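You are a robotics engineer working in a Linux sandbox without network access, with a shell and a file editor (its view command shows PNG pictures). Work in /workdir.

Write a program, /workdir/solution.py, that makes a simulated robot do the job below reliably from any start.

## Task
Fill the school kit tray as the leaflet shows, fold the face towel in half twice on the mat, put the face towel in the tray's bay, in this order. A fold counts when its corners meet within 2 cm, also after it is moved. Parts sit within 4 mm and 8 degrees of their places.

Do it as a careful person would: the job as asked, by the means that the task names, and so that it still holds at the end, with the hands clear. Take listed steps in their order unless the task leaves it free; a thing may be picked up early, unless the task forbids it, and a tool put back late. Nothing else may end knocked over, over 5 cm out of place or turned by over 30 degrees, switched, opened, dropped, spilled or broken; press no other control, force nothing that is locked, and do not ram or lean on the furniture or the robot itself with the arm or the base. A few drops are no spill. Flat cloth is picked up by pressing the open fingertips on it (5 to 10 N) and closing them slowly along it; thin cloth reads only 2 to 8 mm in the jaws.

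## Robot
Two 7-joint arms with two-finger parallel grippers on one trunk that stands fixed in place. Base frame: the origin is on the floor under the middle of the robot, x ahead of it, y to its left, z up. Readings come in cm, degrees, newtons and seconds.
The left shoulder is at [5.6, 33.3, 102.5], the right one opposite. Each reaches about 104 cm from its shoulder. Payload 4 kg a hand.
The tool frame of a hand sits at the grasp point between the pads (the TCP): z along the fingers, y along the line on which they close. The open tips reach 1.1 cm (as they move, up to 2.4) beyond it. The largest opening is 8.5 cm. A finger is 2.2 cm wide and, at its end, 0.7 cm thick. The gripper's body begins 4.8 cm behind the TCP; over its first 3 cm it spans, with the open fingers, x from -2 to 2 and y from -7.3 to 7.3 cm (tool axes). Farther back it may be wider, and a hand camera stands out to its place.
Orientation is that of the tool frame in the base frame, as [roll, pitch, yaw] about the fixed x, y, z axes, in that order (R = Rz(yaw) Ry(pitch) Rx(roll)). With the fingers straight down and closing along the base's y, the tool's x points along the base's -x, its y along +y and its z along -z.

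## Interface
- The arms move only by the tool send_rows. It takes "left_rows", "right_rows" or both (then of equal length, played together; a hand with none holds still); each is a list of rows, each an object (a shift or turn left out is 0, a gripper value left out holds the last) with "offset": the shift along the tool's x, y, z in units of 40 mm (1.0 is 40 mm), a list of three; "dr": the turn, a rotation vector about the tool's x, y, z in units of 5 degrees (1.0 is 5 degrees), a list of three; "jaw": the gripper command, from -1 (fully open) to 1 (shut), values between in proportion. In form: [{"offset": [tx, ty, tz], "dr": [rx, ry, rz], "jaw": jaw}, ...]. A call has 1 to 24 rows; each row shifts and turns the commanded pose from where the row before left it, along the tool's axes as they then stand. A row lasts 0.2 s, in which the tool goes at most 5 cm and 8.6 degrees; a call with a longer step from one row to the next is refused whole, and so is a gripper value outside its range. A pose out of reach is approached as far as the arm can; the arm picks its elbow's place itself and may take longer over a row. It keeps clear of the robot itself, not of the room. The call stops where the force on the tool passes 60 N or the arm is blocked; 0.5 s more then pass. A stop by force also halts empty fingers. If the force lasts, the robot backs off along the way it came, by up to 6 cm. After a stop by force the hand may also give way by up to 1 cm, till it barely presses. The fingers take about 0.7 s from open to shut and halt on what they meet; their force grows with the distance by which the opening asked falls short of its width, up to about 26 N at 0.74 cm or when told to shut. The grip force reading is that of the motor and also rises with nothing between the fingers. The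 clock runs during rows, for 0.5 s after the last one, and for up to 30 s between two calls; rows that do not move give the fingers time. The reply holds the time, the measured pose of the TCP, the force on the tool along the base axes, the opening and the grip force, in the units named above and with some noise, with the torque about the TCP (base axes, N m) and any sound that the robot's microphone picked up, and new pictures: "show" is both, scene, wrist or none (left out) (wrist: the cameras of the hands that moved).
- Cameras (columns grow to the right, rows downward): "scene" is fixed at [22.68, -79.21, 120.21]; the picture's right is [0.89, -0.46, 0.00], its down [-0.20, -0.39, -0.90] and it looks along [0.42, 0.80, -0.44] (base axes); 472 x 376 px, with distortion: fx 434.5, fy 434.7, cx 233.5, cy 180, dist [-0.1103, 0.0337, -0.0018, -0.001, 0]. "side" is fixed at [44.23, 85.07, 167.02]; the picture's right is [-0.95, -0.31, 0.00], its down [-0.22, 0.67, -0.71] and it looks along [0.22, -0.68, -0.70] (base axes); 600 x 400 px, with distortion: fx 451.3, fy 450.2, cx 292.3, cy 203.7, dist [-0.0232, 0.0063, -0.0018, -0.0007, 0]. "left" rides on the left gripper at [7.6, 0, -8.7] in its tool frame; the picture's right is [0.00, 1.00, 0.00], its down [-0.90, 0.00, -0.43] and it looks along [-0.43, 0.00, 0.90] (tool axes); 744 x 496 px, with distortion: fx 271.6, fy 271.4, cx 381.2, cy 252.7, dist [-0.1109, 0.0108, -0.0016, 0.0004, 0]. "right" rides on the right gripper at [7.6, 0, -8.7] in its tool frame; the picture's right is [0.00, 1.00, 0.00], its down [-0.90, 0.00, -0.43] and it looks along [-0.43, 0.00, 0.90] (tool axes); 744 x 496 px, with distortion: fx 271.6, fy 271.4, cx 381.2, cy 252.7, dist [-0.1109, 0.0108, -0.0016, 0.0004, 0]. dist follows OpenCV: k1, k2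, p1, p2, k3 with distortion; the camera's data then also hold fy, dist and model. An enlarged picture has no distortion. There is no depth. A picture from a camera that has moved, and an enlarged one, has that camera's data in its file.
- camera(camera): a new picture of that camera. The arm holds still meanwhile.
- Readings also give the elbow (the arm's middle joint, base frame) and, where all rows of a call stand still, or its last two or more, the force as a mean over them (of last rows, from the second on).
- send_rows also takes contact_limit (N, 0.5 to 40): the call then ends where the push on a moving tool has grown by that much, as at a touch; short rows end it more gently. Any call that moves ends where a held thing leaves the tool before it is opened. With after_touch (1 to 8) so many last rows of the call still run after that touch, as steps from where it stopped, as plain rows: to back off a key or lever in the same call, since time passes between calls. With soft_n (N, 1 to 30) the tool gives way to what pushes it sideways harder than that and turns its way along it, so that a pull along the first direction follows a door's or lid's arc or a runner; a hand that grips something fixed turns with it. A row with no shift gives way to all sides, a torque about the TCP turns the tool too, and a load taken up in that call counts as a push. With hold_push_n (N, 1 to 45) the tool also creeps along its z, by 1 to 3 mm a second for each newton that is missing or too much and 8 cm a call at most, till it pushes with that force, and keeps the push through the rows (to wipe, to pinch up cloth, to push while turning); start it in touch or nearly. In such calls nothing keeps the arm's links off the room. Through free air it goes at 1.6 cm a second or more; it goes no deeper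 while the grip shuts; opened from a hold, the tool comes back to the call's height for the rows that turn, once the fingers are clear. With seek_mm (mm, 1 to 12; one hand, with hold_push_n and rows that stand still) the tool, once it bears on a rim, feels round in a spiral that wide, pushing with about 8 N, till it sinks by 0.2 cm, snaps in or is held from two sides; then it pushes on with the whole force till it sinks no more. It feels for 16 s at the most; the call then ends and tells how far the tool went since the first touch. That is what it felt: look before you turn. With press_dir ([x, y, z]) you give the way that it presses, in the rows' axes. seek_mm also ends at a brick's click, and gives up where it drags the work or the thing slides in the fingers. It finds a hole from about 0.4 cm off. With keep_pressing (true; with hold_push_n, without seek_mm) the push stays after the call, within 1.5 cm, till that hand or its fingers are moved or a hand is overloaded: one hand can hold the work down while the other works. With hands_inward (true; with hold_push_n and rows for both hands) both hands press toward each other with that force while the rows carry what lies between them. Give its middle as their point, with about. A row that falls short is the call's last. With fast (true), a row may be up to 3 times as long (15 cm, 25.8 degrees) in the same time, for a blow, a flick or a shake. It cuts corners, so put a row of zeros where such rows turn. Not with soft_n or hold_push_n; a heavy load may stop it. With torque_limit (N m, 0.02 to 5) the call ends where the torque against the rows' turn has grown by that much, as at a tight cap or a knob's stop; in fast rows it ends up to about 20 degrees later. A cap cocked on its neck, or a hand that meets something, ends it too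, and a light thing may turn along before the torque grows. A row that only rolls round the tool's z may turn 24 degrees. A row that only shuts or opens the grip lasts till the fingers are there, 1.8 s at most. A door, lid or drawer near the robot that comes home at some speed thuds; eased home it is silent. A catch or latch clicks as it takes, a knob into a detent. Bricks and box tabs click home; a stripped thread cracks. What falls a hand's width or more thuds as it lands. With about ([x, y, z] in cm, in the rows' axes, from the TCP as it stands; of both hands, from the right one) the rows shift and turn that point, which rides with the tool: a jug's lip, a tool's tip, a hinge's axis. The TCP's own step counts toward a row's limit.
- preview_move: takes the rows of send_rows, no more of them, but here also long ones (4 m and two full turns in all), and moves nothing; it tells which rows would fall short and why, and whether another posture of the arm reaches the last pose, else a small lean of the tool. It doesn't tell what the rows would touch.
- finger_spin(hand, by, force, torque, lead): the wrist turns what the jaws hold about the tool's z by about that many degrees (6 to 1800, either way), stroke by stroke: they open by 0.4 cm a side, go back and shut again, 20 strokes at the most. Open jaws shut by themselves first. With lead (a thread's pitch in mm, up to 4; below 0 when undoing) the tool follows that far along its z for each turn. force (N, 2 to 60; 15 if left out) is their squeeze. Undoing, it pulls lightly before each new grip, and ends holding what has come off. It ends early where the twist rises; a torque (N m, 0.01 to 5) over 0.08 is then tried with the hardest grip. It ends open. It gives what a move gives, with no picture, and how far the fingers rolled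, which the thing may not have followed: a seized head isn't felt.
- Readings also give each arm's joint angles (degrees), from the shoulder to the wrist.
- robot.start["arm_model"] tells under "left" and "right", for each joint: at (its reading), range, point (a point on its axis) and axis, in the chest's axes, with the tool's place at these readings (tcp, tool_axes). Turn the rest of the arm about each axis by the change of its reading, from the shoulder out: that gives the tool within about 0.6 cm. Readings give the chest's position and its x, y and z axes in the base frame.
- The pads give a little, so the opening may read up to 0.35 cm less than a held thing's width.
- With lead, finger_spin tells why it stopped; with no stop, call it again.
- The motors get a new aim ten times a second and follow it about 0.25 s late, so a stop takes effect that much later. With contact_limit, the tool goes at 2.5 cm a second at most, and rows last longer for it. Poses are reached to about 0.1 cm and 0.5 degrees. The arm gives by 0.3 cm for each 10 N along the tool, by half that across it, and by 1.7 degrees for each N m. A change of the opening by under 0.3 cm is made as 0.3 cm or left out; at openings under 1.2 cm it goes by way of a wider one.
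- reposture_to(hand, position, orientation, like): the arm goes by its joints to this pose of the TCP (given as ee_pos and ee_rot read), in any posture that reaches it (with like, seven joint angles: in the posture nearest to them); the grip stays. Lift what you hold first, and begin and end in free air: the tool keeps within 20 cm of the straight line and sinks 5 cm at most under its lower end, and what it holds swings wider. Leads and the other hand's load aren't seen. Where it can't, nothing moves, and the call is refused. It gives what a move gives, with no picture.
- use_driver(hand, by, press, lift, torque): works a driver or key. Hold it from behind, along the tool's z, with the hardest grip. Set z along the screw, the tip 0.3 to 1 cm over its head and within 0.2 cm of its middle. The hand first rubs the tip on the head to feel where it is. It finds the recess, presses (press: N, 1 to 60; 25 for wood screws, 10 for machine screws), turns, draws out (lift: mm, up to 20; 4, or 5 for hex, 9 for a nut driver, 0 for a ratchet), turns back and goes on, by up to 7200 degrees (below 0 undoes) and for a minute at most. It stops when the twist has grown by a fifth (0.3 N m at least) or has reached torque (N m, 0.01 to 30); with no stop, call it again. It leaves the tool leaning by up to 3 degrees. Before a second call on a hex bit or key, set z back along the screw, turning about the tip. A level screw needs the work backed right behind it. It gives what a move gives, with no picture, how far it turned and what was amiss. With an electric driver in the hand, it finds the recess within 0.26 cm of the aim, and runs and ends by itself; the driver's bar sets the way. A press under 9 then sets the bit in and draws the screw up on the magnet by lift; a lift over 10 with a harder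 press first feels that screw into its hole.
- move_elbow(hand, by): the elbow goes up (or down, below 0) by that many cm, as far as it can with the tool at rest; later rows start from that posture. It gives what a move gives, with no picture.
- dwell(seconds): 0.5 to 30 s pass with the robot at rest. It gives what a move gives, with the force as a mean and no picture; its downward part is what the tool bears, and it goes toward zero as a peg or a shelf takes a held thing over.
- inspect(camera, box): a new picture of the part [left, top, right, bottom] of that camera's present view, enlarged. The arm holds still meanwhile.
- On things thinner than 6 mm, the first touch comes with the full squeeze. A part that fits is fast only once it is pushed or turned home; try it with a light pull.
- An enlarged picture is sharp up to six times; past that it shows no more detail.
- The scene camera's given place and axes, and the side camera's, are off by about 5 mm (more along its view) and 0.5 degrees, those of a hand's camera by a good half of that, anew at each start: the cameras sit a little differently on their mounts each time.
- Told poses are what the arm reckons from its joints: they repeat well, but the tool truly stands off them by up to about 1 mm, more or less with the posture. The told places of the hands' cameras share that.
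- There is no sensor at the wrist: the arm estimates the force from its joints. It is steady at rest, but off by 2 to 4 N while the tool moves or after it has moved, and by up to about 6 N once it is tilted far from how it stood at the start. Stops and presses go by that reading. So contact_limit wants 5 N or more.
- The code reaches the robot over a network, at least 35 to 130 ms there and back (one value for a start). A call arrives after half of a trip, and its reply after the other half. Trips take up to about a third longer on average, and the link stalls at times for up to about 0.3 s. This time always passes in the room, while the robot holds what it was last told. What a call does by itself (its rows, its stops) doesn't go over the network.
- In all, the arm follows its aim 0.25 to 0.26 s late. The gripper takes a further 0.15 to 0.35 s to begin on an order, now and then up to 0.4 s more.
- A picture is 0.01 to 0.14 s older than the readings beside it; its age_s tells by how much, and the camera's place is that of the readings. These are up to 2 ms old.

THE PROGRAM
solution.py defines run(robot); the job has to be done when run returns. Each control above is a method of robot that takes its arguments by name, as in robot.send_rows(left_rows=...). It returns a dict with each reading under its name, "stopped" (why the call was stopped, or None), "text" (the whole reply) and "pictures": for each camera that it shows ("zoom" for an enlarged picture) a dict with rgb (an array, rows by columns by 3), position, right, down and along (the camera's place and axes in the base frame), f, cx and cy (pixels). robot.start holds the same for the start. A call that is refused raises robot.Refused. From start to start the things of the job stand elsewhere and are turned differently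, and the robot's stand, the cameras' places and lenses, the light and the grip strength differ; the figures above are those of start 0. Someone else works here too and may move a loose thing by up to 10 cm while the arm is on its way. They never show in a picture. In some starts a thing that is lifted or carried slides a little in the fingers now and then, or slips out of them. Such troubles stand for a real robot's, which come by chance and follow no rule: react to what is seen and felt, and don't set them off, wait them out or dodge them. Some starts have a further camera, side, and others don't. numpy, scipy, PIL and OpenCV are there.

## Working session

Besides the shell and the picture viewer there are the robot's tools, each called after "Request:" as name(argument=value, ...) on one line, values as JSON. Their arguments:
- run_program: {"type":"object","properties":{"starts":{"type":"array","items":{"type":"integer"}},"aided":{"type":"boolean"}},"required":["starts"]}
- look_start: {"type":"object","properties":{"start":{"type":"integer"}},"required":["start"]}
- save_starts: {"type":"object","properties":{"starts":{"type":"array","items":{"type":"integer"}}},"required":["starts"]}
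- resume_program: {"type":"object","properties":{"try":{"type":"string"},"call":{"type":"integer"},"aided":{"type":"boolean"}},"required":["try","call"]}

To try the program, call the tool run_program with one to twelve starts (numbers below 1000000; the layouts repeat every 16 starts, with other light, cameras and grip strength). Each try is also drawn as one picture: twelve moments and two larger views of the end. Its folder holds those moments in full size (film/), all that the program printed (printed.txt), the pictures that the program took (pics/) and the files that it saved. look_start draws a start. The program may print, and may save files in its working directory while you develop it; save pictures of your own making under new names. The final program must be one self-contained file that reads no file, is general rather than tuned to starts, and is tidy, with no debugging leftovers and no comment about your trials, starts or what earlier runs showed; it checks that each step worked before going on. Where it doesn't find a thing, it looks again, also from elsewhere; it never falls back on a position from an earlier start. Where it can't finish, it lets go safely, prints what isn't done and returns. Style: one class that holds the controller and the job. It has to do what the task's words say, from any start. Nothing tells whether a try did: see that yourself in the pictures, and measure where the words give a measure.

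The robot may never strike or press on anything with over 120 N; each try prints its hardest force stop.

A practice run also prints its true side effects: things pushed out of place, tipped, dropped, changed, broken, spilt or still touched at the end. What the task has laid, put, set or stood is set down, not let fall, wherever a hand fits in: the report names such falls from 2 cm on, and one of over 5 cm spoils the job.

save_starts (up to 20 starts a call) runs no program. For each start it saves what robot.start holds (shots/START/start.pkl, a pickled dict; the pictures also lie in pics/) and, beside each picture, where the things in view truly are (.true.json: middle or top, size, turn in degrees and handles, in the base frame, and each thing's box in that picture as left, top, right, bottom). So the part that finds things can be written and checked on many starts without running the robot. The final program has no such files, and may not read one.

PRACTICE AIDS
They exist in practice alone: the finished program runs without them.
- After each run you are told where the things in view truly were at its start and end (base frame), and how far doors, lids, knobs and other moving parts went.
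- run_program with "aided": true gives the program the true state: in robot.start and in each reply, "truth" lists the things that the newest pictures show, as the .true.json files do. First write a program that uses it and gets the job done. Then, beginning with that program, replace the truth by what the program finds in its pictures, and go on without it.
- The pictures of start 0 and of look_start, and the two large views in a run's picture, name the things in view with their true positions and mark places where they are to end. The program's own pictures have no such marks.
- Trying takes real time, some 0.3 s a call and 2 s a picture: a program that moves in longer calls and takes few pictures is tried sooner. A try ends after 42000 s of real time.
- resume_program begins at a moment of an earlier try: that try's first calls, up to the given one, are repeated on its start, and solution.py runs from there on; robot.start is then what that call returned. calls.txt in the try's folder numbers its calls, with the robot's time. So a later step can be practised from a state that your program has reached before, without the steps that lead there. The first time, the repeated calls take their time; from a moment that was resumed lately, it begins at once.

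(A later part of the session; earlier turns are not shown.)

```bash
cd /workdir; cat src/b_move.py; cat src/f_towel.py
```

```text
class KitPacker:
    """The controller of both arms, and the job."""

    def __init__(self, robot):
        self.robot = robot
        self.state = dict(robot.start)
        self.aim = {hand: self.pose(hand) for hand in HANDS}
        self.mount = {hand: self.pose(hand).inverse() @ camera_pose(robot.start['pictures'][hand]) for hand in HANDS}
        self.bench = self.tray = self.stand = None
        self.places, self.seated, self.held, self.astray = {}, [], {}, {}

    # ------------------------------------------------------------------ moving

    def call(self, control, **arguments):
        reply = getattr(self.robot, control)(**arguments)
        self.state.update(reply)
        for hand in HANDS:
            if hand + '_rows' in arguments or arguments.get('hand') == hand:
                self.aim[hand] = self.pose(hand)
        if 'left the tool' in (reply.get('stopped') or ''):
            raise Slipped('something slipped out of the fingers')
        return reply

    def pose(self, hand):
        return Pose(np.array(self.state[hand + '_ee_pos'], float),
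                    Rotation.from_euler('xyz', self.state[hand + '_ee_rot'], degrees=True).as_matrix())

    def width(self, hand):
        return self.state[hand + '_grip_width']

    @staticmethod
    def line(hand, start, end, step=4.6, turning=7.5):
        """Poses from start to end, a row apart; the tool rolls the way that keeps its last joint in range."""
        axis = np.cross(start.R[:, 2], end.R[:, 2])
        swing = np.degrees(np.arctan2(norm(axis), start.R[:, 2] @ end.R[:, 2]))
        wanted = roll(hand, end) - roll(hand, start)
        twist = wanted + wrap(heading(end.R[:, 0] @ turn(unit(axis), swing) @ start.R) - wanted)
        count = int(max(norm(end.p - start.p) / step, np.hypot(swing, twist) / turning)) + 1
        return [Pose(start.p + t * (end.p - start.p), turn(unit(axis), swing * t) @ start.R @ rz(twist * t))
                for t in np.arange(1, count + 1) / count]

    def rows(self, hand, path):
        rows, last = [], self.aim[hand]
        for pose in path:
            change = last.inverse() @ pose
            vector = Rotation.from_matrix(change.R).as_rotvec(degrees=True)
            count = int(max(norm(change.p) / 4.95, norm(vector) / 8.5)) + 1
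            for i in range(count):
                offset = Rotation.from_rotvec(-vector * i / count, degrees=True).apply(change.p / count)
                rows.append({'offset': (offset / 4).tolist(), 'dr': (vector / count / 5).tolist()})
            last = pose
        return rows

    def follow(self, paths, width=None, **options):
        """Plays paths of one or both hands together; tells whether they ran to their end."""
        rows = {hand: self.rows(hand, path) for hand, path in paths.items()}
        count = max(map(len, rows.values()))
        for some in rows.values():
            some += [{} for _ in range(count - len(some))]
            if width is not None:
                some[0]['jaw'] = jaw(width)
        for i in range(0, count, 24):
            reply = self.call('send_rows', **{hand + '_rows': some[i:i + 24] for hand, some in rows.items()}, **options)
            if reply['stopped'] or 'out of reach' in reply['text']:
                return False
        for hand, path in paths.items():  # friction stops the arm a little short of its aim
            self.aim[hand] = self.pose(hand).shifted(.6 * np.clip(path[-1].p - self.pose(hand).p, -.15, .15))
        return True

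    def move(self, goals, step=4.6, **options):
        return self.follow({hand: self.line(hand, self.pose(hand), goal, step) for hand, goal in goals.items()}, **options)

    def sweep(self, hand, poses, step, **options):
        """Moves a hand straight from pose to pose."""
        path = [self.pose(hand)]
        for pose in poses:
            path += self.line(hand, path[-1], pose, step, 5.)
        if not self.follow({hand: path[1:]}, **options):
            raise Failed('the %s arm is held up' % hand)

    def rise(self, hand, by, step=1.2):
        self.move({hand: self.pose(hand).shifted(by * UP)}, step)

    def grip(self, hand, width):
        self.call('send_rows', **{hand + '_rows': [{'jaw': jaw(width)}]})

    def bulk(self, hand, spacing):
        """Points of a hand and what it holds, in the tool frame."""
        points = hand_points(self.width(hand), 2 * spacing)
        if hand not in self.held:
            return points
        part, grip = self.held[hand]
        return np.vstack([points, grip.tool.local(part_points(part, spacing))])

    def raised(self, hand, pose, level):
        return pose.shifted(max(0., level - pose.apply(self.bulk(hand, 50.))[:, 2].min()) * UP)

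    def within_reach(self, hand, pose):
        """Leans a pose about its lowest point till the arm reaches it with a bent wrist."""
        bulk = self.bulk(hand, 50.)
        for _ in range(60):
            offset = wrist_offset(hand, pose)
            too_far = norm(offset) > 72.6
            if not too_far and wrist_angles(hand, pose)[0] >= LEAST_BEND:
                break
            pivot = min(pose.apply(bulk), key=lambda point: point[2])
            lean = turn(unit(np.cross(offset, offset + SHOULDER[hand] - pivot)) if too_far else flat(np.cross(UP, offset)), 1.)
            pose = Pose(pivot + lean @ (pose.p - pivot), lean @ pose.R)
        return pose

    def lifts(self, hand, path):
        """How far each pose of a path has to rise: an empty hand passes over everything, a load as low as is safe."""
        if hand not in self.held:
            bulk = self.bulk(hand, 50.)
            return np.array([max(0., CLEAR - pose.apply(bulk)[:, 2].min()) for pose in path])
        tops = np.vstack([points for points, _ in self.obstacles(self.tray, self.places, None)[1:]])
        tree, bulk, lifts = spatial.cKDTree(tops[:, :2]), self.bulk(hand, 1.5), []
        for pose in path:
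            points = pose.apply(bulk)
            margin = min(4., 1.3 + .2 * min(norm((pose.p - end.p)[:2]) for end in (path[0], path[-1])))
            pairs = spatial.cKDTree(points[:, :2]).sparse_distance_matrix(tree, margin, output_type='ndarray')
            lifts.append(np.r_[0, TABLE + 3.5 - points[:, 2], tops[pairs['j'], 2] + 2 - points[pairs['i'], 2]].max())
        return ndimage.maximum_filter1d(lifts, 5)

    def route(self, hand, goal):
        """A path straight up, across above what is on the bench, and straight down to the goal."""
        start = self.pose(hand)
        level = [start] + self.line(hand, start, goal, 1.5 if hand in self.held else 2.3, 3.75)
        for i in range(1, len(level) - 1):
            inward = wrist_angles(hand, level[i])[0]
            lean = np.clip(20 - inward, 0, 3 * min(i, len(level) - 1 - i))
            level[i] = Pose(level[i].p, turn(flat(np.cross(UP, wrist_offset(hand, level[i]))), lean) @ level[i].R)
        across = [pose.shifted(lift * UP) for pose, lift in zip(level, self.lifts(hand, level))]
        path = self.line(hand, start, across[0], 3.) + across[::2] + across[-1:] * 2 + self.line(hand, across[-1], goal, 3.)
        return [self.within_reach(hand, pose) for pose in path[:-1]] + [goal]

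    def travel(self, hand, goal, width=None):
        """Takes a hand to a pose over the top of everything, in another posture of the arm if need be."""
        if hand not in self.held and self.state[hand + '_joint angles'][5] < -LEAST_BEND:
            self.unwind(hand)
        if not self.follow({hand: self.route(hand, goal)}, width=width):
            self.unwind(hand)
            if not self.follow({hand: self.route(hand, goal)}, width=width):
                raise Failed('the %s arm cannot get there' % hand)

    def unwind(self, hand):
        """Draws a hand back, high over the bench, and gives the arm its plain posture: elbow up, wrist unwound."""
        self.move({hand: self.within_reach(hand, self.raised(hand, self.pose(hand), CLEAR + 6))})
        here, azimuth = self.pose(hand), 5 * SIDE[hand]
        spot = at(SHOULDER[hand] + 40 * rz(azimuth)[:, 0], CLEAR + 16)
        self.move({hand: Pose(spot, tool(azimuth + roll(hand, here) * -.8))})
        for lean in (0, 45):
            with contextlib.suppress(self.robot.Refused):
                orientation = Rotation.from_matrix(tool(azimuth, lean)).as_euler('xyz', degrees=True)
                return self.call('reposture_to', hand=hand, position=spot.tolist(), orientation=orientation.tolist(),
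                                 like=[-5., 10., 0., 100., 0., 65. - lean, 0.])
            here = self.pose(hand)
            wrist = here.p - WRIST * here.R[:, 2]
            swing = np.cross(here.R[:, 2], unit(wrist - self.state[hand + '_elbow']))
            R = turn(unit(swing), np.degrees(np.arcsin(norm(swing)))) @ here.R
            self.move({hand: Pose(spot, R)})

    def elbow_up(self, hand):
        gain = joints(hand, self.pose(hand))[1, 2] - self.state[hand + '_elbow'][2]
        if gain > 5:
            with contextlib.suppress(self.robot.Refused):
                self.call('move_elbow', hand=hand, by=float(gain - .5))

    def park(self, hand):
        rest = Pose(np.array([43, 52 * SIDE[hand], 100.]), tool(0, 10))
        if norm(self.pose(hand).p - rest.p) > 2:
            self.travel(hand, rest)
            self.elbow_up(hand)

    # ------------------------------------------------------------------ folding the towel

    @staticmethod
    def outline(view, height, whole=True):
        """The towel's outline in a view, taken to lie at a height over the table; fingers may cut it into pieces."""
        mask = cv2.morphologyEx(view.colours['pink'].astype(np.uint8), cv2.MORPH_OPEN, np.ones((2, 2)), anchor=(0, 0))
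        pieces = sorted(cv2.findContours(mask, cv2.RETR_EXTERNAL, cv2.CHAIN_APPROX_NONE)[0], key=cv2.contourArea, reverse=True)
        if not pieces or cv2.contourArea(pieces[0]) < 800:
            raise Failed('the towel is not to be seen')
        pieces = pieces[:1] if whole else [piece for piece in pieces if cv2.contourArea(piece) > 60]
        points = view.on_level(np.vstack(pieces)[:, 0].astype(float), TABLE + height)
        mirrored = np.any([shape.hides(pose, view.pose.p, points, .15) for shape, pose, _ in view.hands], 0)
        return points[~mirrored] - height * UP

    def look_down(self, point):
        """A picture of the bench round a point, from the nearer hand."""
        over = Pose(at(point - 16 * self.bench.R[:, 0], TABLE + 25), self.bench.R @ tool(0, 28))
        hand = self.free_hand(over)
        self.travel(hand, self.within_reach(hand, over), width=8.5)
        return self.look(hand)

    def see_towel(self, around, height, view=None):
        """Returns the towel's outline, and the pose and size of the oblong round it, turned nearly as `around`."""
        outline = self.outline(view or self.look_down(around.p), height)
        (x, y), _, angle = cv2.minAreaRect(outline[:, :2].astype(np.float32))
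        cloth = place(x, y, TABLE, heading(around.R[:, 0]) + wrap(angle - heading(around.R[:, 0]), 90))
        return outline, cloth, np.ptp(cloth.local(outline), axis=0)[:2]

    @staticmethod
    def corner(outline, frame, x, y):
        return outline[(outline @ frame.R @ [x, y, 0]).argmax()]

    def see_corner(self, hand, frame, x, y, expected, height):
        """Finds a corner of the towel from where a hand stands; x and y tell which one in a frame."""
        outline = self.outline(self.look(hand), height, False)
        near = outline[norm(outline - expected) < 7]
        if not len(near) or norm(self.corner(near, frame, x, y) - expected) > 5:
            raise Failed('the towel is not where it was')
        return self.corner(near, frame, x, y)

    def stance(self, hand, frames, lean, azimuths=(-90, 90), width=3.):
        """The best tool axes for fingertips that ride in a frame which takes several poses: (cost, axes)."""
        things = self.obstacles(self.tray, self.places, None)
        options = []
        for azimuth in azimuths:
            poses = [fingertips(frame.p, frame.R @ tool(azimuth, lean), 0) for frame in frames]
            cost = sum(strain(hand, pose) for pose in poses) + lean / 8
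            if cost < np.inf:
                cost += sum(above(-hand_gap(pose, width, thing), -1, .3) for pose in poses for thing, _ in things)
            options.append((cost, tool(azimuth, lean)))
        return cheapest(options)

    def pinch(self, spots, width, layers, force=7):
        """Presses open fingertips on the towel and closes them along it; spots are the poses of the touch."""
        for height in (3, 0):
            self.move({hand: fingertips(spot.p + (layers * .55 + height) * UP, spot.R, width) for hand, spot in spots.items()}, width=width)
        rows = [{}] * 3 + [{'jaw': jaw(opening)} for opening in np.linspace(width, 0, 5)[1:]]
        down = -next(iter(spots.values())).R[2]
        self.call('send_rows', **{hand + '_rows': rows for hand in spots}, hold_push_n=force, press_dir=down.tolist())
        self.check_pinch(spots, layers)

    def check_pinch(self, hands, layers):
        if min(map(self.width, hands)) < .15 * layers:
            raise Slipped('the towel is not in the fingers')

    def carry(self, holds, corners, step=1.8):
        """Moves pinched cloth along a broken line of (x, y, z, yaw); holds are the fingertips' poses in the moving frame."""
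        corners = np.array(corners)
        corners[:, 3] = np.unwrap(corners[:, 3], period=360)
        frames = [place(*values) for values in polyline(corners, step)]
        paths = {hand: [self.within_reach(hand, fingertips(*(frame @ hold), 0)) for frame in frames] for hand, hold in holds.items()}
        if not self.follow(paths):
            raise Failed('the arms cannot carry the towel there')

    def release(self, hands, width):
        self.call('send_rows', **{hand + '_rows': [{'jaw': jaw(width)}] for hand in hands})
        self.move({hand: self.within_reach(hand, self.pose(hand).shifted(5 * UP)) for hand in hands}, 1.4)

    def first_fold(self):
        """Lays one edge of the open towel on the opposite one, a hand at each corner; returns the frame of the second fold."""
        mat = self.bench @ place(*MAT)
        outline, cloth, size = self.see_towel(mat, .45)
        if np.abs(size - TOWEL - .8).max() > 2.5:
            raise Failed('the towel does not lie open')
        span, options = TOWEL / 2 - P['iv'] + P['slack'], []
        for frame, lean in itertools.product((cloth, cloth @ place(yaw=90)), (10, 20, 28, 35)):
            sides = {hand: SIDE[hand] * np.sign(frame.R[1, 1]) for hand in HANDS}
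            top = frame.local(mat.p)[0] - 20
            stances = {hand: self.stance(hand, [frame @ place(x, side * span, z) for x, z in ((-13.5, 0), (top, 13), (top + 17, 4))], lean)
                       for hand, side in sides.items()}
            options.append((sum(cost for cost, _ in stances.values()), (frame, sides, top, {hand: R for hand, (_, R) in stances.items()})))
        cost, (frame, sides, top, axes) = cheapest(options)
        if cost == np.inf:
            raise Failed('the hands do not reach the towel')
        onward = -np.sign(frame.local(self.tray.apply(BAY))[1] - frame.local(mat.p)[1])

        corners = {hand: self.corner(outline, frame, -1, side) for hand, side in sides.items()}
        for hand in HANDS:
            self.travel(hand, self.within_reach(hand, fingertips(corners[hand] + 9 * UP, frame.R @ axes[hand], 4.5)), width=4.5)
        seen = {hand: self.see_corner(hand, frame, -1, side, corners[hand], .5) for hand, side in sides.items()}
        if max(norm(seen[hand] - corners[hand]) for hand in HANDS) > 1.5:
            raise Failed('the towel is not where it was')
        edge = between(seen, sides)
        self.pinch({hand: Pose(seen[hand] + edge.R @ [P['iu'], -side * P['iv'], 0], edge.R @ axes[hand]) for hand, side in sides.items()}, 4.5, 1)

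        holds = {hand: Pose(side * span * Y, axes[hand]) for hand, side in sides.items()}
        frame = Pose(frame.p, edge.R)
        start = frame.local(edge.p) + P['iu'] * X
        aside = start[1] + np.clip(frame.local(self.bench.apply(MAT - 1.5 * Y))[1] - start[1], -2, 2) * P['steer']
        self.carry(holds, way(frame, start + .2 * UP, start + [-1, 0, 5], (top, aside, 13), (top + 5, aside, 13), (top + 9, aside, 10)))
        self.check_pinch(HANDS, 1)
        seen = {hand: self.see_corner(hand, frame, 1, side, frame.apply([top + 21, aside + side * TOWEL / 2, 0]), .6) for hand, side in sides.items()}
        end = between(seen, sides) @ place(-P['short1'], onward * P['shift'])
        holds = {hand: Pose(side * (span - P['slack2']) * Y, axes[hand]) for hand, side in sides.items()}
        self.carry(holds, way(frame, (top + 9, aside, 10)) + way(end, (-4, 0, 6.5), (-1.5, 0, 4), (0, 0, 1.5)), 1.4)
        self.check_pinch(HANDS, 1)
        self.release(HANDS, 3.)
        self.move({hand: self.within_reach(hand, self.pose(hand).shifted([0, 5 * SIDE[hand], 6])) for hand in HANDS})
        return end @ place(-3.5, 0, 0, 90 * onward), -onward

    def second_fold(self, around, open_side):
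        """Lays one end of the halved towel on the other, holding the middle of that end; returns the folded towel's frame,
        whose x points from the four corners across it."""
        outline, frame, size = self.see_towel(around, 1.)
        if np.abs(size - [TOWEL + 1.5, TOWEL / 2 + .5]).max() > 2.5:
            raise Failed('the first fold is not true')
        across = -open_side * P['pos']
        start, end = (self.corner(outline, frame, x, open_side) for x in (-1, 1))
        points = [start + frame.R @ [2, across, 0], frame.p + 12 * UP, end + frame.R @ [-4, across, 3]]
        _, (hand, axes) = cheapest((cost, (hand, axes)) for hand in HANDS for lean in (20, 28, 35)
                                   for cost, axes in [self.stance(hand, [Pose(point, frame.R) for point in points], lean)])
        self.park(OTHER[hand])
        self.travel(hand, self.within_reach(hand, fingertips(points[0] + 10 * UP, frame.R @ axes, 4.5)), width=4.5)
        seen = self.see_corner(hand, frame, -1, open_side, start, .6)
        if norm(seen - start) > 1.5:
            raise Failed('the towel is not where it was')
        spot = Pose(seen, frame.R) @ place(P['ins'], across)
        self.pinch({hand: spot @ Pose(np.zeros(3), axes)}, 4.5, 2)

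        holds = {hand: Pose(np.zeros(3), axes)}
        self.carry(holds, way(spot, (0, 0, .5), (.5, 0, 5), (6, 0, 10.5), (12, 0, 12), (15, 0, 10)))
        self.check_pinch(holds, 2)
        end = Pose(self.see_corner(hand, frame, 1, open_side, end, 1.1), frame.R) @ place(-P['short2'], across + open_side * P['skew'])
        self.carry(holds, way(spot, (15, 0, 10)) + way(end, (-3.5, 0, 7), (-1.2, 0, 4.5), (0, 0, 2.5)), 1.4)
        self.check_pinch(holds, 2)
        self.release(holds, 3.5)
        return end @ place(-4, 0, 0, 180 + 45 * open_side)

    def see_folded(self, around, view):
        """The frame of the twice folded towel, and where its four corners lie."""
        outline, cloth, size = self.see_towel(around @ place(yaw=45), 1.8, view)
        if np.abs(size - TOWEL / 2 - .8).max() > 2.5:
            raise Failed('the towel does not lie folded twice')
        cloth = cloth @ place(yaw=-45)
        return cloth, self.corner(outline, cloth, -1, 0)

    def front_edge(self, view):
        """A frame like the bench's, on the edge where the bright table top ends."""
        offsets = np.arange(FRONT_EDGE - 6, FRONT_EDGE + 6, .05)
        middle = self.bench.local(view.pose.p)[1]
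        grid = self.bench.apply([[(u, middle + v, 0) for u in offsets] for v in range(-24, 25, 2)])
        light = np.median(view.read(view.rgb.sum(2, np.float32), view.project(grid)), 0)
        return self.bench @ place(offsets[ndimage.gaussian_filter1d(light, 4, order=1).argmax()])

    def slide(self, *poses):
        """Slides the folded towel from its pose through others, pressing the open fingertips on its middle."""
        frames = [pose.shifted(2 * UP) for start, end in zip(poses, poses[1:]) for pose in [start] + self.arc(start, end, 6, 30)]
        cost, (hand, axes) = cheapest((cost, (hand, axes)) for hand in HANDS for lean in (0, 12, 24)
                                      for cost, axes in [self.stance(hand, frames, lean, range(0, 360, 15), 6.)])
        if cost == np.inf:
            raise Failed('the hands do not reach the towel')
        self.park(OTHER[hand])
        self.travel(hand, self.within_reach(hand, fingertips(poses[0].p + 6 * UP, poses[0].R @ axes, 6)), width=6)
        self.move({hand: fingertips(poses[0].p + 2.2 * UP, poses[0].R @ axes, 6)}, 2.)
        for start, end in zip(poses, poses[1:]):
            held = start.inverse() @ self.pose(hand)
            rows = [{}] * 3 + self.rows(hand, [frame @ held for frame in self.arc(start, end, 1.5, 7.5)])
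            self.call('send_rows', **{hand + '_rows': rows[:24]}, hold_push_n=8, press_dir=(-axes[2]).tolist())
        self.rise(hand, 2, 1.)
        self.rise(hand, 4, 2.)

    @staticmethod
    def arc(start, end, step, turning):
        """Level frames at even steps from one to another."""
        yaw, angle = heading(start.R[:, 0]), heading(end.R[:, 0] @ start.R)
        count = int(max(norm(end.p - start.p) / step, abs(angle) / turning)) + 1
        return [place(*start.p + t * (end.p - start.p), yaw + t * angle) for t in np.arange(1, count + 1) / count]

    def stow(self, around):
        """Slides the folded towel's corners over the table's edge, clamps all four and lays the towel in the bay."""
        view = self.look_down(around.p)
        edge, (cloth, corner) = self.front_edge(view), self.see_folded(around, view)
        options = []
        for hand, v, side, lean, yaw in itertools.product(HANDS, (24, 29, 34), (-90, 90), (-30, -20, -10, 0, 10), (-45, 45)):
            ways = (edge @ place(0, v), CLAMPING + LIFTING), (self.tray @ place(*BAY, yaw), LAYING + LEAVING)
            cost = np.mean([strain(hand, tilted(frame, *key, tool(side, lean))) for frame, keys in ways for key in keys])
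            options.append((cost + (lean / 40) ** 2, (hand, edge @ place(0, v), tool(side, lean), yaw)))
        cost, (hand, edge, axes, yaw) = cheapest(options)
        if cost == np.inf:
            raise Failed('no hand can take the towel to the bay')
        log('STOW', hand, self.bench.local(edge.p), axes[2], yaw, cost)

        for _ in range(3):
            goal = edge @ place(norm(cloth.p - corner) - OVERHANG)
            turning = [Pose((goal @ place(6)).p, cloth.R)] if goal.local(cloth.p)[0] > 8 else []
            self.slide(cloth, *turning, goal)
            cloth, corner = self.see_folded(goal, None)
            beyond, aside, _ = edge.local(corner)
            log('SLID', beyond, aside, heading(cloth.R[:, 0] @ edge.R))
            if abs(beyond + OVERHANG) < 1.3 and angle_between(cloth, edge) < 12:
                break
        else:
            raise Failed('the towel does not slide')
        self.park(OTHER[hand])
        clamping = [tilted(edge @ place(0, aside), *key, axes) for key in CLAMPING]
        self.travel(hand, clamping[0], width=8.5)
        self.sweep(hand, clamping[1:-1], 1.3)
        self.sweep(hand, clamping[-1:], 1.2, width=1.8)
        self.grip(hand, 0)
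        self.check_pinch([hand], 4)
        bay = self.tray @ place(*BAY, yaw)
        self.sweep(hand, [tilted(edge @ place(0, aside), *key, axes) for key in LIFTING] + [tilted(bay, *LAYING[0], axes)], 2.)
        self.check_pinch([hand], 4)
        self.sweep(hand, [tilted(bay, *key, axes) for key in LAYING[1:]], 1.3)
        self.check_pinch([hand], 4)
        self.mark('laid', hand)
        self.sweep(hand, [tilted(bay, *LEAVING[0], axes)], .5, width=LEAVING[0][3])
        self.sweep(hand, [tilted(bay, *key, axes) for key in LEAVING[1:]], 1.3)
        return bay
```

```bash
cd /workdir; cat src/c_see.py src/d_plan.py
```

```text
    # ------------------------------------------------------------------ seeing

    def view(self, hand, pose, picture=None):
        """What a hand's camera shows from a pose of that hand."""
        poses = {hand: pose, OTHER[hand]: self.pose(OTHER[hand])}
        hands = [(hand_shape(round(self.width(each), 1)), poses[each], .03) for each in HANDS]
        return View(picture or self.robot.start['pictures'][hand], pose @ self.mount[hand], hands)

    def look(self, hand, points=None):
        """A picture from a hand's camera at rest: all of its view, or enlarged round some points."""
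        self.call('dwell', seconds=.5)
        pose = self.pose(hand)
        if points is None:
            return self.view(hand, pose, self.call('camera', camera=hand)['pictures'][hand])
        wide = self.view(hand, pose)
        pixels = np.clip(wide.project(points), 0, wide.size)
        least = max(.17, 4.5 / norm(points - wide.pose.p).min())
        half = wide.size / 2 * np.clip(((np.ptp(pixels, axis=0) + 24) / wide.size).max(), least, .9)
        centre = np.clip((pixels.min(0) + pixels.max(0)) / 2, half, wide.size - half)
        box = np.r_[centre - half, centre + half].astype(int).tolist()
        return self.view(hand, pose, self.call('inspect', camera=hand, box=box)['pictures']['zoom'])

    def calibrate(self, hand):
        """Finds how a camera sits on its hand, from the open fingers against the towel."""
        for u in (-2, 4, -8):
            over = self.bench.apply([u, MAT[1], 24])
            self.travel(hand, self.within_reach(hand, Pose(over, tool(heading(over - SHOULDER[hand]), 33))), width=8.5)
            view = self.look(hand, (self.pose(hand) @ FINGERS_FRAME).apply(OPEN_FINGERS.points))
            view.hands, fingers = [], self.pose(hand) @ FINGERS_FRAME
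            seen, support = fit(OPEN_FINGERS, fingers, view.pose, (.25, .25, .5, .1, .1, .3), [view], [])
            if support > .55:
                self.mount[hand] = FINGERS_FRAME @ seen.inverse() @ view.pose
                return
        raise Failed('the %s camera does not see its fingers' % hand)

    def in_sight(self, without):
        """The things that may hide a part, or the tray, as (shape, pose, margin)."""
        things = [(part_shape(part), pose, .03 if part in self.seated else .15)
                  for part, pose in self.places.items() if part is not without]
        things += [(part_shape(part), self.pose(hand) @ grip.tool.inverse(), .3)
                   for hand, (part, grip) in self.held.items() if part is not without]
        things += [(STAND, self.stand, .15)] if self.stand else []
        return things + ([(BLOCK, self.tray, .05), (WALLS, self.tray, .1)] if without else [])

    def fit_tray(self, guess, view, spread=(.4, .4, .15, .2, .2, 1.5)):
        return fit(BLOCK, guess, guess @ BLOCK_TOP, spread, [view], self.in_sight(None))

    def set_tray(self, pose):
        top = pose @ BLOCK_TOP
        self.tray = place(*top.p[:2], TABLE + TRAY_HEIGHT, heading(top.R[:, 0])) @ BLOCK_TOP.inverse()
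        self.places.update({part: self.seat(part) for part in self.seated})

    def locate_tray(self, views):
        """Searches pictures for the tray; tells whether it is in one."""
        points = box_points((-14.8, -9.8, .2), (14.8, 9.8, 3.3), 5.)
        guesses = spot(points, place(z=TABLE), views, [view.match('teal') for view in views], lambda p: p[:, 0] > 20)
        fits = [self.fit_tray(guess @ place(yaw=yaw), view, (.8, .8, .3, .2, .2, 3))
                for _, guess in guesses[:2] for yaw in (0, 180) for view in views if view.shows(guess.p)]
        pose, support = max(fits, key=lambda found: found[1], default=(None, 0))
        if support > .5:
            self.set_tray(pose)
        return support > .5

    def measure_tray(self, hand):
        """Brings the tray's pose up to date from where a hand stands."""
        for _ in range(2):
            pose, support = self.fit_tray(self.tray, self.look(hand, self.tray.apply(BLOCK.points)))
            if support > .55:
                return self.set_tray(pose)
            self.locate_tray([self.look(hand)])
        raise Failed('the tray is not to be seen')

    def ground(self, point):
        """The height on which a thing would lie at a point."""
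        u, v, _ = self.tray.local(point)
        if abs(u) < 15 and abs(v) < 10:
            return TABLE + (TRAY_HEIGHT if u > 5 else FLOOR)
        return TABLE + TOWEL_THICKNESS * (np.abs(self.bench.local(point) - MAT)[:2].max() < TOWEL / 2)

    def on_table(self, points):
        u, v, _ = self.bench.local(points).T
        return (u > -27) & (v > -15) & (v < 103) & (u < np.where((v > 1) & (v < 61), 19, 43))

    def fit_part(self, part, guess, views, spread):
        """Fits a part that stands or lies; the notebook stands in its stand."""
        others = self.in_sight(part) + [(STAND, guess, .3)] * int(part is NOTEBOOK and guess.R[2, 2] > .9)
        pose, support = fit(part_shape(part), guess, Pose(middle(part, guess), np.eye(3)), spread, views, others)
        if part.round and pose.R[2, 2] < .9:
            pose = pose @ place(yaw=heading(-pose.R[2]))
        return pose, support

    def locate(self, part, views, stances, spread=(.5, .5, .15, .5, .5, 10)):
        """Searches pictures for a part in some stances; returns (how sure, pose)."""
        covered = [self.bench.apply(LEAFLET)]
        covered += [pose.apply(part_points(other, 50.) * 1.05) for other, pose in self.places.items() if other is not part]
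        matches = [view.match(part.colour, covered if part.colour == 'white' else []) for view in views]

        def tried(guess):
            if guess.R[2, 2] > .9 and guess.R[:, 0] @ self.bench.R[:, 0] < 0:  # what stands faces the robot
                guess = guess @ place(yaw=180)
            pose, support = self.fit_part(part, guess, views, spread)
            body = pose.apply(coloured_points(part, pose.R))[None]
            cover = [view.covers(match, body)[0] for view, match in zip(views, matches)]
            return support * min(1, max(cover) / .7) * np.clip(min(cover) / .25, 0, 1), pose

        found = [(0., None)]
        for stance in stances:
            points = coloured_points(part, stance.R)
            for _, guess in spot(points, stance.shifted((TABLE + .3) * UP), views, matches, self.on_table):
                centre = guess.apply(points.mean(0))
                if part is not NOTEBOOK or stance.R[2, 2] < .9:
                    guess = guess.shifted((self.ground(centre) - TABLE - .3) * UP)
                found.append(tried(guess))
                if part.round and part.cap < part.size[2] and stance.R[2, 2] < .9:
                    found.append(tried(reversed_ends(part, guess).shifted((part.size[2] - part.cap) * guess.R[:, 2])))
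        best = max(found, key=lambda option: option[0])
        return max(best, tried(best[1]), key=lambda option: option[0]) if best[0] else best

    def free_hand(self, pose):
        """The empty hand that is nearest to a pose; the other one makes room for it."""
        hand = min((hand for hand in HANDS if hand not in self.held), key=lambda hand: norm(wrist_offset(hand, pose)))
        self.park(OTHER[hand])
        return hand

    def survey(self, near):
        """Yields pictures of the bench from above, the last three at a time: first near a point, then farther off."""
        spots = [self.bench @ Pose(np.array([u, v, 25.]), tool(0, 32))
                 for u, v in ((-16, -5), (-5, 8), (-16, 24), (-5, 40), (-16, 56), (-5, 76), (-16, 86), (4, 66))]
        views = []
        for pose in sorted(spots, key=lambda pose: norm((pose.p + 9 * self.bench.R[:, 0] - near)[:2])):
            hand = self.free_hand(pose)
            self.travel(hand, self.within_reach(hand, pose), width=8.5)
            views.append(self.look(hand))
            yield views[-3:]

    def examine(self, part, point):
        """Looks from three sides at a point where a part may be; tells whether it has found its pose."""
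        hand = self.free_hand(Pose(point, tool(0)))
        azimuth, views = heading(point - SHOULDER[hand]), []
        for offset in ((-3, -8, 0), (-15, 0, 0), (-3, 8, 0)):
            pose = Pose(at(point + rz(azimuth) @ offset, CLEAR + 2), tool(azimuth, 25))
            self.travel(hand, self.within_reach(hand, pose), width=8.5)
            views.append(self.look(hand, point + circle(part.size[2] + 8)))
        seat, support = self.fit_seated(part, views)
        if support > .5 and seat:
            self.seated.append(part)
            self.set_tray(self.tray)
            return True
        found = [self.locate(part, views, stances(part), (.5, .5, .4, 3, 3, 10))]
        if found[0][0] < .65:
            found.append(self.locate(part, views, stances(part, (-22, 22)), (.7, .7, 1, 9, 9, 10)))
        sure, pose = max(found, key=lambda option: option[0])
        if sure > .4:
            self.places[part] = self.head_first(part, pose, views) if pose.R[2, 2] < .7 else pose
        return sure > .4

    @staticmethod
    def head_first(part, pose, views):
        """Tells the ends of a lying part apart: toward its foot it shows more green."""
        lead = 0.
        for view in views:
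            eye = pose.local(view.pose.p) - part.size[2] / 2 * UP
            face = flat(eye) * part.size[0] / 2 if part.round else np.sign(eye[0]) * part.size[0] / 2 * X
            across = np.linspace(-.4, .4, 15)[:, None] * part.size[1] * np.cross(UP, unit(face))
            green = view.read(view.rgb[..., 1], view.project(pose.apply([face + across + share * part.size[2] * UP for share in (.27, .73)])))
            lead += unit(eye) @ unit(face) * (green[0].mean() - green[1].mean())
        return pose if lead > 0 else reversed_ends(part, pose)

    def fit_seated(self, part, views):
        """Whether a part, looked for in its socket, stands on the socket's floor; and how well the views bear that out."""
        seat = self.seat(part)
        pose, support = fit(part_shape(part), seat, seat @ place(z=2.), (.12, .12, .4, 2, 2, 1), views, self.in_sight(part))
        offset = seat.local(pose.p)
        return norm(offset[:2]) < .5 and abs(offset[2]) < .4, support

    def find_strays(self):
        """Finds the parts that have fallen or been moved."""
        for part, near in list(self.astray.items()):
            tried = [near] if part in self.places else []
            self.places.pop(part, None)
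            if not (tried and self.examine(part, near)):
                for views in self.survey(near):
                    sure, pose = max((self.locate(part, some, stances(part)) for some in (views[-1:], views[-2:])), key=lambda option: option[0])
                    if sure > .25 and all(norm(middle(part, pose) - point) > 4 for point in tried):
                        tried.append(middle(part, pose))
                        if self.examine(part, tried[-1]):
                            break
                else:
                    raise Failed('the %s is not to be found' % part.name)
            if part is NOTEBOOK and self.places[part].R[2, 2] > .9 and part not in self.seated:
                self.stand = self.places[part]
            del self.astray[part]

    def find_loose_parts(self):
        """Finds the parts that stand on the bench, the notebook in its stand."""
        for views in self.survey(self.bench.apply([0, 65, 0])):
            for part in sorted(set(LEAFLET_ORDER) - set(self.places), key=lambda part: part is ERASER) * (len(views) > 1):
                sure, pose = self.locate(part, views, [place()])
                if sure > .52:
                    self.places[part] = pose
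            if len(self.places) == len(LEAFLET_ORDER):
                break
        self.stand = self.places.get(NOTEBOOK)
        self.astray = {part: self.bench.apply([0, 65, 0]) for part in LEAFLET_ORDER if part not in self.places}

    def watch(self, hand):
        """Takes the idle hand to where its camera sees, from the side, what the other hand holds."""
        worker = self.pose(OTHER[hand])
        part, grip = self.held[OTHER[hand]]
        where = worker @ grip.tool.inverse()
        arm = joints(OTHER[hand], worker)
        arm[1] = self.state[OTHER[hand] + '_elbow']
        arm, options = polyline(arm, 5.), []
        furniture = np.vstack([points for points, _ in self.obstacles(self.tray, {}, None)[:2]])
        for azimuth, distance, aside, lean in itertools.product(range(-135, 136, 15), (32, 42, 54, 68), (-35, 0, 35), (35, 55)):
            along = rz(azimuth)[:, 0]
            pose = Pose(at(where.p - distance * along, CLEAR + 3), tool(azimuth + aside, lean))
            cost = strain(hand, pose) + 8 * (1 - abs(along @ worker.R[:, 1])) + distance / 10
            if cost < np.inf and self.view(hand, pose).shows(where.apply([[0, 0, -5], [0, 0, 7]])).all():
                own = polyline(joints(hand, pose), 5.)
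                cost += above(-norm(own[:, None] - arm).min(), -26, 3) + above(-norm(own[:, None] - furniture).min(), -16, 2)
                options.append((cost + above(-own[6:, 0].min(), -25, 3), pose))
        shape, best = part_shape(part), []
        for cost, pose in sorted(options, key=lambda option: option[0])[:25]:
            shown = shape.points[shape.edges(where, self.view(hand, pose), self.in_sight(part))]
            best.append((cost + 10 / (1 + (shown[:, 2] < .1).sum() / 3), pose))
        if best:
            self.travel(hand, cheapest(best)[1], width=8.5)

    def measure_held(self, hand, at_tray):
        """Measures how a part sits in the fingers; at the tray, returns the tray's pose as that hand sees it."""
        part, grip = self.held[hand]
        if self.width(hand) < grip.width - .5:
            raise Failed('the %s is no longer in the fingers' % part.name)
        points = (self.pose(hand) @ grip.tool.inverse()).apply(part_points(part, 50.))
        points = np.vstack([points, self.tray.apply(BLOCK.points)]) if at_tray else np.vstack([points - 2 * UP, points])
        own, side = self.look(hand, points), self.look(OTHER[hand], points)
        tray = None
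        if at_tray:
            tray, support = self.fit_tray(self.tray, own)
            if support < .45:
                raise Failed('the tray is not where it was')
            self.set_tray(tray)
            seen, support = fit(BLOCK, tray, side.pose, (.1, .1, .1, .25, .25, .25), [side], self.in_sight(None))
            side.pose = tray @ seen.inverse() @ side.pose if support > .35 else side.pose
        pose = self.pose(hand)
        for doubt in (1, 3):
            where, support = fit(part_shape(part), pose @ grip.tool.inverse(), pose.shifted(pose.R[:, 2]),
                                 (.35 * doubt, .07, .35 * doubt, .5, 4 * doubt, .5), [own, side], self.in_sight(part))
            if support > .4:
                self.held[hand] = part, grip._replace(tool=where.inverse() @ pose)
                return tray
        raise Failed('the %s does not sit in the fingers as it should' % part.name)

    # ------------------------------------------------------------------ choosing grips

    def seat(self, part, tray=None):
        return (tray or self.tray) @ place(*part.socket, FLOOR)

    def obstacles(self, tray, places, without):
        """What a hand has to keep clear of, as (points, wanted gap) for each thing; the cabinet comes first."""
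        rim = box_points((-15, -10, TRAY_HEIGHT), (5, 10, TRAY_HEIGHT), 1.)
        rim = rim[np.abs(rim[:, :2] - BAY[:2]).max(1) > 9.5]
        block = box_points((5, -10, TRAY_HEIGHT), (15, 10, TRAY_HEIGHT), 1.)
        leaflet = box_points((0, 1, 0), (0, 61, 29), 2.5) @ turn(Y, 30).T + LEAFLET[0, 0] * X
        cabinet = box_points((-2, -40, 0), (30, -24, 50), 3.)
        things = [(self.bench.apply(cabinet), 3.), (self.bench.apply(leaflet), 1.5), (tray.apply(rim), .8), (tray.apply(block), .3)]
        if self.stand:
            things.append((self.stand.apply(box_points((-2.2, -5.3, 0), (2.2, 5.3, 3), 1.)), 1.2))
        return things + [(pose.apply(part_points(part)), 1.2) for part, pose in places.items() if part is not without]

    @staticmethod
    def grips(part, lying):
        """The ways to hold a part by its upper end; for one that lies, also with the fingertips short of its far side."""
        found = []
        depths = (1.9,) if part is ERASER else (3.,) if part is NOTEBOOK else (3.2, 2.2)
        sides = (0,) if part.round else (90, 270) if part is NOTEBOOK else (0, 90, 180, 270)
        for azimuth, lean, depth in itertools.product(sides, (-45, -30, -15, 0, 10, 20, 27, 35, 42, 50, 60), depths):
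            width, breadth, R = part.size[azimuth % 180 == 0], part.size[azimuth % 180 > 0], tool(azimuth, lean)
            sine, cosine = abs(R[2, 0]), abs(R[2, 2])
            beyond = min(1.2 * sine, breadth / 2 - .15 - 1.1 * cosine) if lying and abs(lean) > 40 else 1.2 * sine
            ends = (part.size[2] - depth + 1.1 * sine) * UP + beyond * flat(R[:, 2])
            for aside in (-2.9, 2.9) if part is NOTEBOOK else (0,):
                if aside * R[1, 2] <= 1e-6:
                    pose = Pose(ends + aside * Y - tip(width) * R[:, 2], R)
                    cost = (lean / 40) ** 2 + 2 * (depths[0] - depth) + width / 3
                    skews = (0, -1, 1, -1.6, 1.6) if part is NOTEBOOK else (0,)
                    found += [Grip(pose, width, lean, skew, cost + 10 * abs(skew)) for skew in skews]
        return found

    @staticmethod
    def taking_pose(source, grip):
        """Where the hand goes to take a part; a skew grip leans toward one face to gain reach."""
        pose = source @ grip.tool
        toward = grip.skew * np.sign(grip.tool.R[1, 2])
        return Pose(pose.p, source.R @ rz(7 * toward) @ turn(Y, -3 * grip.skew) @ grip.tool.R) if grip.skew else pose

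    @staticmethod
    def opening(grip, taking):
        return min(8.5, grip.width + (1.6 if taking else .7))

    def grip_cost(self, hand, grip, where, things, taking):
        """How awkward and how tight it is for a hand to take or leave a part at a pose."""
        pose = self.taking_pose(where, grip) if taking else where @ grip.tool
        cost, width = strain(hand, pose), self.opening(grip, taking)
        if cost == np.inf:
            return cost
        middles, halves = hand_boxes(width)
        if (pose.apply(middles)[:, 2] - halves @ np.abs(pose.R[2])).min() < TABLE + .05:
            return np.inf
        for points, wanted in things:
            gap = hand_gap(pose, width, points)
            cost += 8 * above(-gap, -wanted, wanted) + 100 * (gap < .15)
        return cost

    @staticmethod
    def alike(part, pose):
        """The poses in which a part looks and fits the same."""
        turns = range(0, 360, 15) if part.round else (0, 180) if part is CRAYONS else (0,)
        return [pose @ place(yaw=angle) for angle in turns]

    def best_ends(self, part, holds, pose, things, taking):
        """For each hold (hand, grip) that works, the best of a part's like poses: {number: (cost, pose)}."""
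        ends = {i: cheapest((self.grip_cost(*hold, where, things, taking), where) for where in self.alike(part, pose))
                for i, hold in enumerate(holds) if taking or not hold[1].skew}
        return {i: end for i, end in ends.items() if end[0] < np.inf}

    def plan(self, part, tray, places):
        """The best way for a part to its socket, as (cost, legs), with as few changes of grip as will do."""
        things = self.obstacles(tray, places, part)
        holds = list(itertools.product(HANDS, self.grips(part, part in places and places[part].R[2, 2] < .7)))
        if self.held:
            holds += [(hand, grip._replace(skew=0)) for hand, (_, grip) in self.held.items()]
            ways = {len(holds) - 1: (0, [Leg(*holds[-1], None, None)])}
        else:
            ways = {i: (cost + holds[i][1].cost, [Leg(*holds[i], where, None)])
                    for i, (cost, where) in self.best_ends(part, holds, places[part], things, True).items()}
        leaves = self.best_ends(part, holds, self.seat(part, tray), things, False)
        best = np.inf, None
        for good_enough in (8, 30, np.inf):
            best = cheapest([best] + [(cost + leaves[i][0] + above(abs(holds[i][1].lean - 8), 12, 10), ending(legs, leaves[i][1]))
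                                      for i, (cost, legs) in ways.items() if i in leaves])
            if best[0] <= good_enough:
                return best
            ways = self.handovers(ways, holds) if part is NOTEBOOK else self.stopovers(ways, holds, part, tray, things)

    def stopovers(self, ways, holds, part, tray, things):
        """Carries ways on by standing the part in the bay, or on a free spot of the bench, and taking it anew."""
        everything = np.vstack([points for points, _ in things])
        free = [spot for spot in (self.bench @ place(u, v) for v in (57, 64, 72, 80) for u in (-13, -6))
                if norm(everything[:, :2] - spot.p[:2]).min() > 6.5]
        spots = [(0, tray @ place(-4, 1.5, FLOOR))] + [(3, spot) for spot in free[:1]]
        longer = {}
        for (extra, spot), yaw in itertools.product(spots, (0,) if part.round else range(0, 180 if part is CRAYONS else 360, 15)):
            near = [thing for thing in things if norm(thing[0] - spot.p).min() < 22]
            stops = self.alike(part, spot @ place(yaw=yaw))
            arrival = np.inf, None
            for (cost, legs), stop in itertools.product(sorted(ways.values(), key=lambda way: way[0]), stops):
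                if cost < arrival[0]:
                    arrival = cheapest([arrival, (cost + self.grip_cost(*legs[-1][:2], stop, near, False), ending(legs, stop))])
            for (i, (hand, grip)), stop in itertools.product(enumerate(holds), stops):
                cost, known = arrival[0] + extra + SECOND_GRIP + grip.cost, longer.get(i, (np.inf,))[0]
                if cost < known:
                    cost += self.grip_cost(hand, grip, stop, near, True)
                    if cost < known:
                        longer[i] = cost, arrival[1] + [Leg(hand, grip, stop, None)]
        return longer

    def handovers(self, ways, holds):
        """Carries ways on by passing the notebook from hand to hand in the air."""
        meetings = [self.bench @ place(-8, v, 6, yaw) for v in (22, 32) for yaw in range(0, 360, 15)]
        strains = np.array([[strain(hand, meeting @ grip.tool) for meeting in meetings] for hand, grip in holds])
        across = np.array([meeting.R[1] for meeting in meetings])
        longer = {}
        for i, (cost, legs) in sorted(ways.items(), key=lambda item: item[1][0]):
            giver, first = holds[i]
            points = first.tool.apply(hand_points(first.width, 2.5))
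            for j, (taker, second) in enumerate(holds):
                apart = across @ (second.tool.R[:, 2] - first.tool.R[:, 2]) * SIDE[giver]
                effort = cost + SECOND_GRIP + second.cost + strains[i] + strains[j] + above(-apart, -.8, .25)
                known = longer.get(j, (np.inf,))[0]
                if giver == taker or second.skew or effort.min() >= known:
                    continue
                gap = min(hand_gap(second.tool.shifted(-back * second.tool.R[:, 2]), 3.5, points) for back in (0, 3, 6))
                total, meeting = effort.min() + above(-gap, -2.5, 1), meetings[effort.argmin()]
                if gap > 1 and total < known:
                    longer[j] = total, ending(legs, meeting) + [Leg(taker, second, meeting, None)]
        return longer
```

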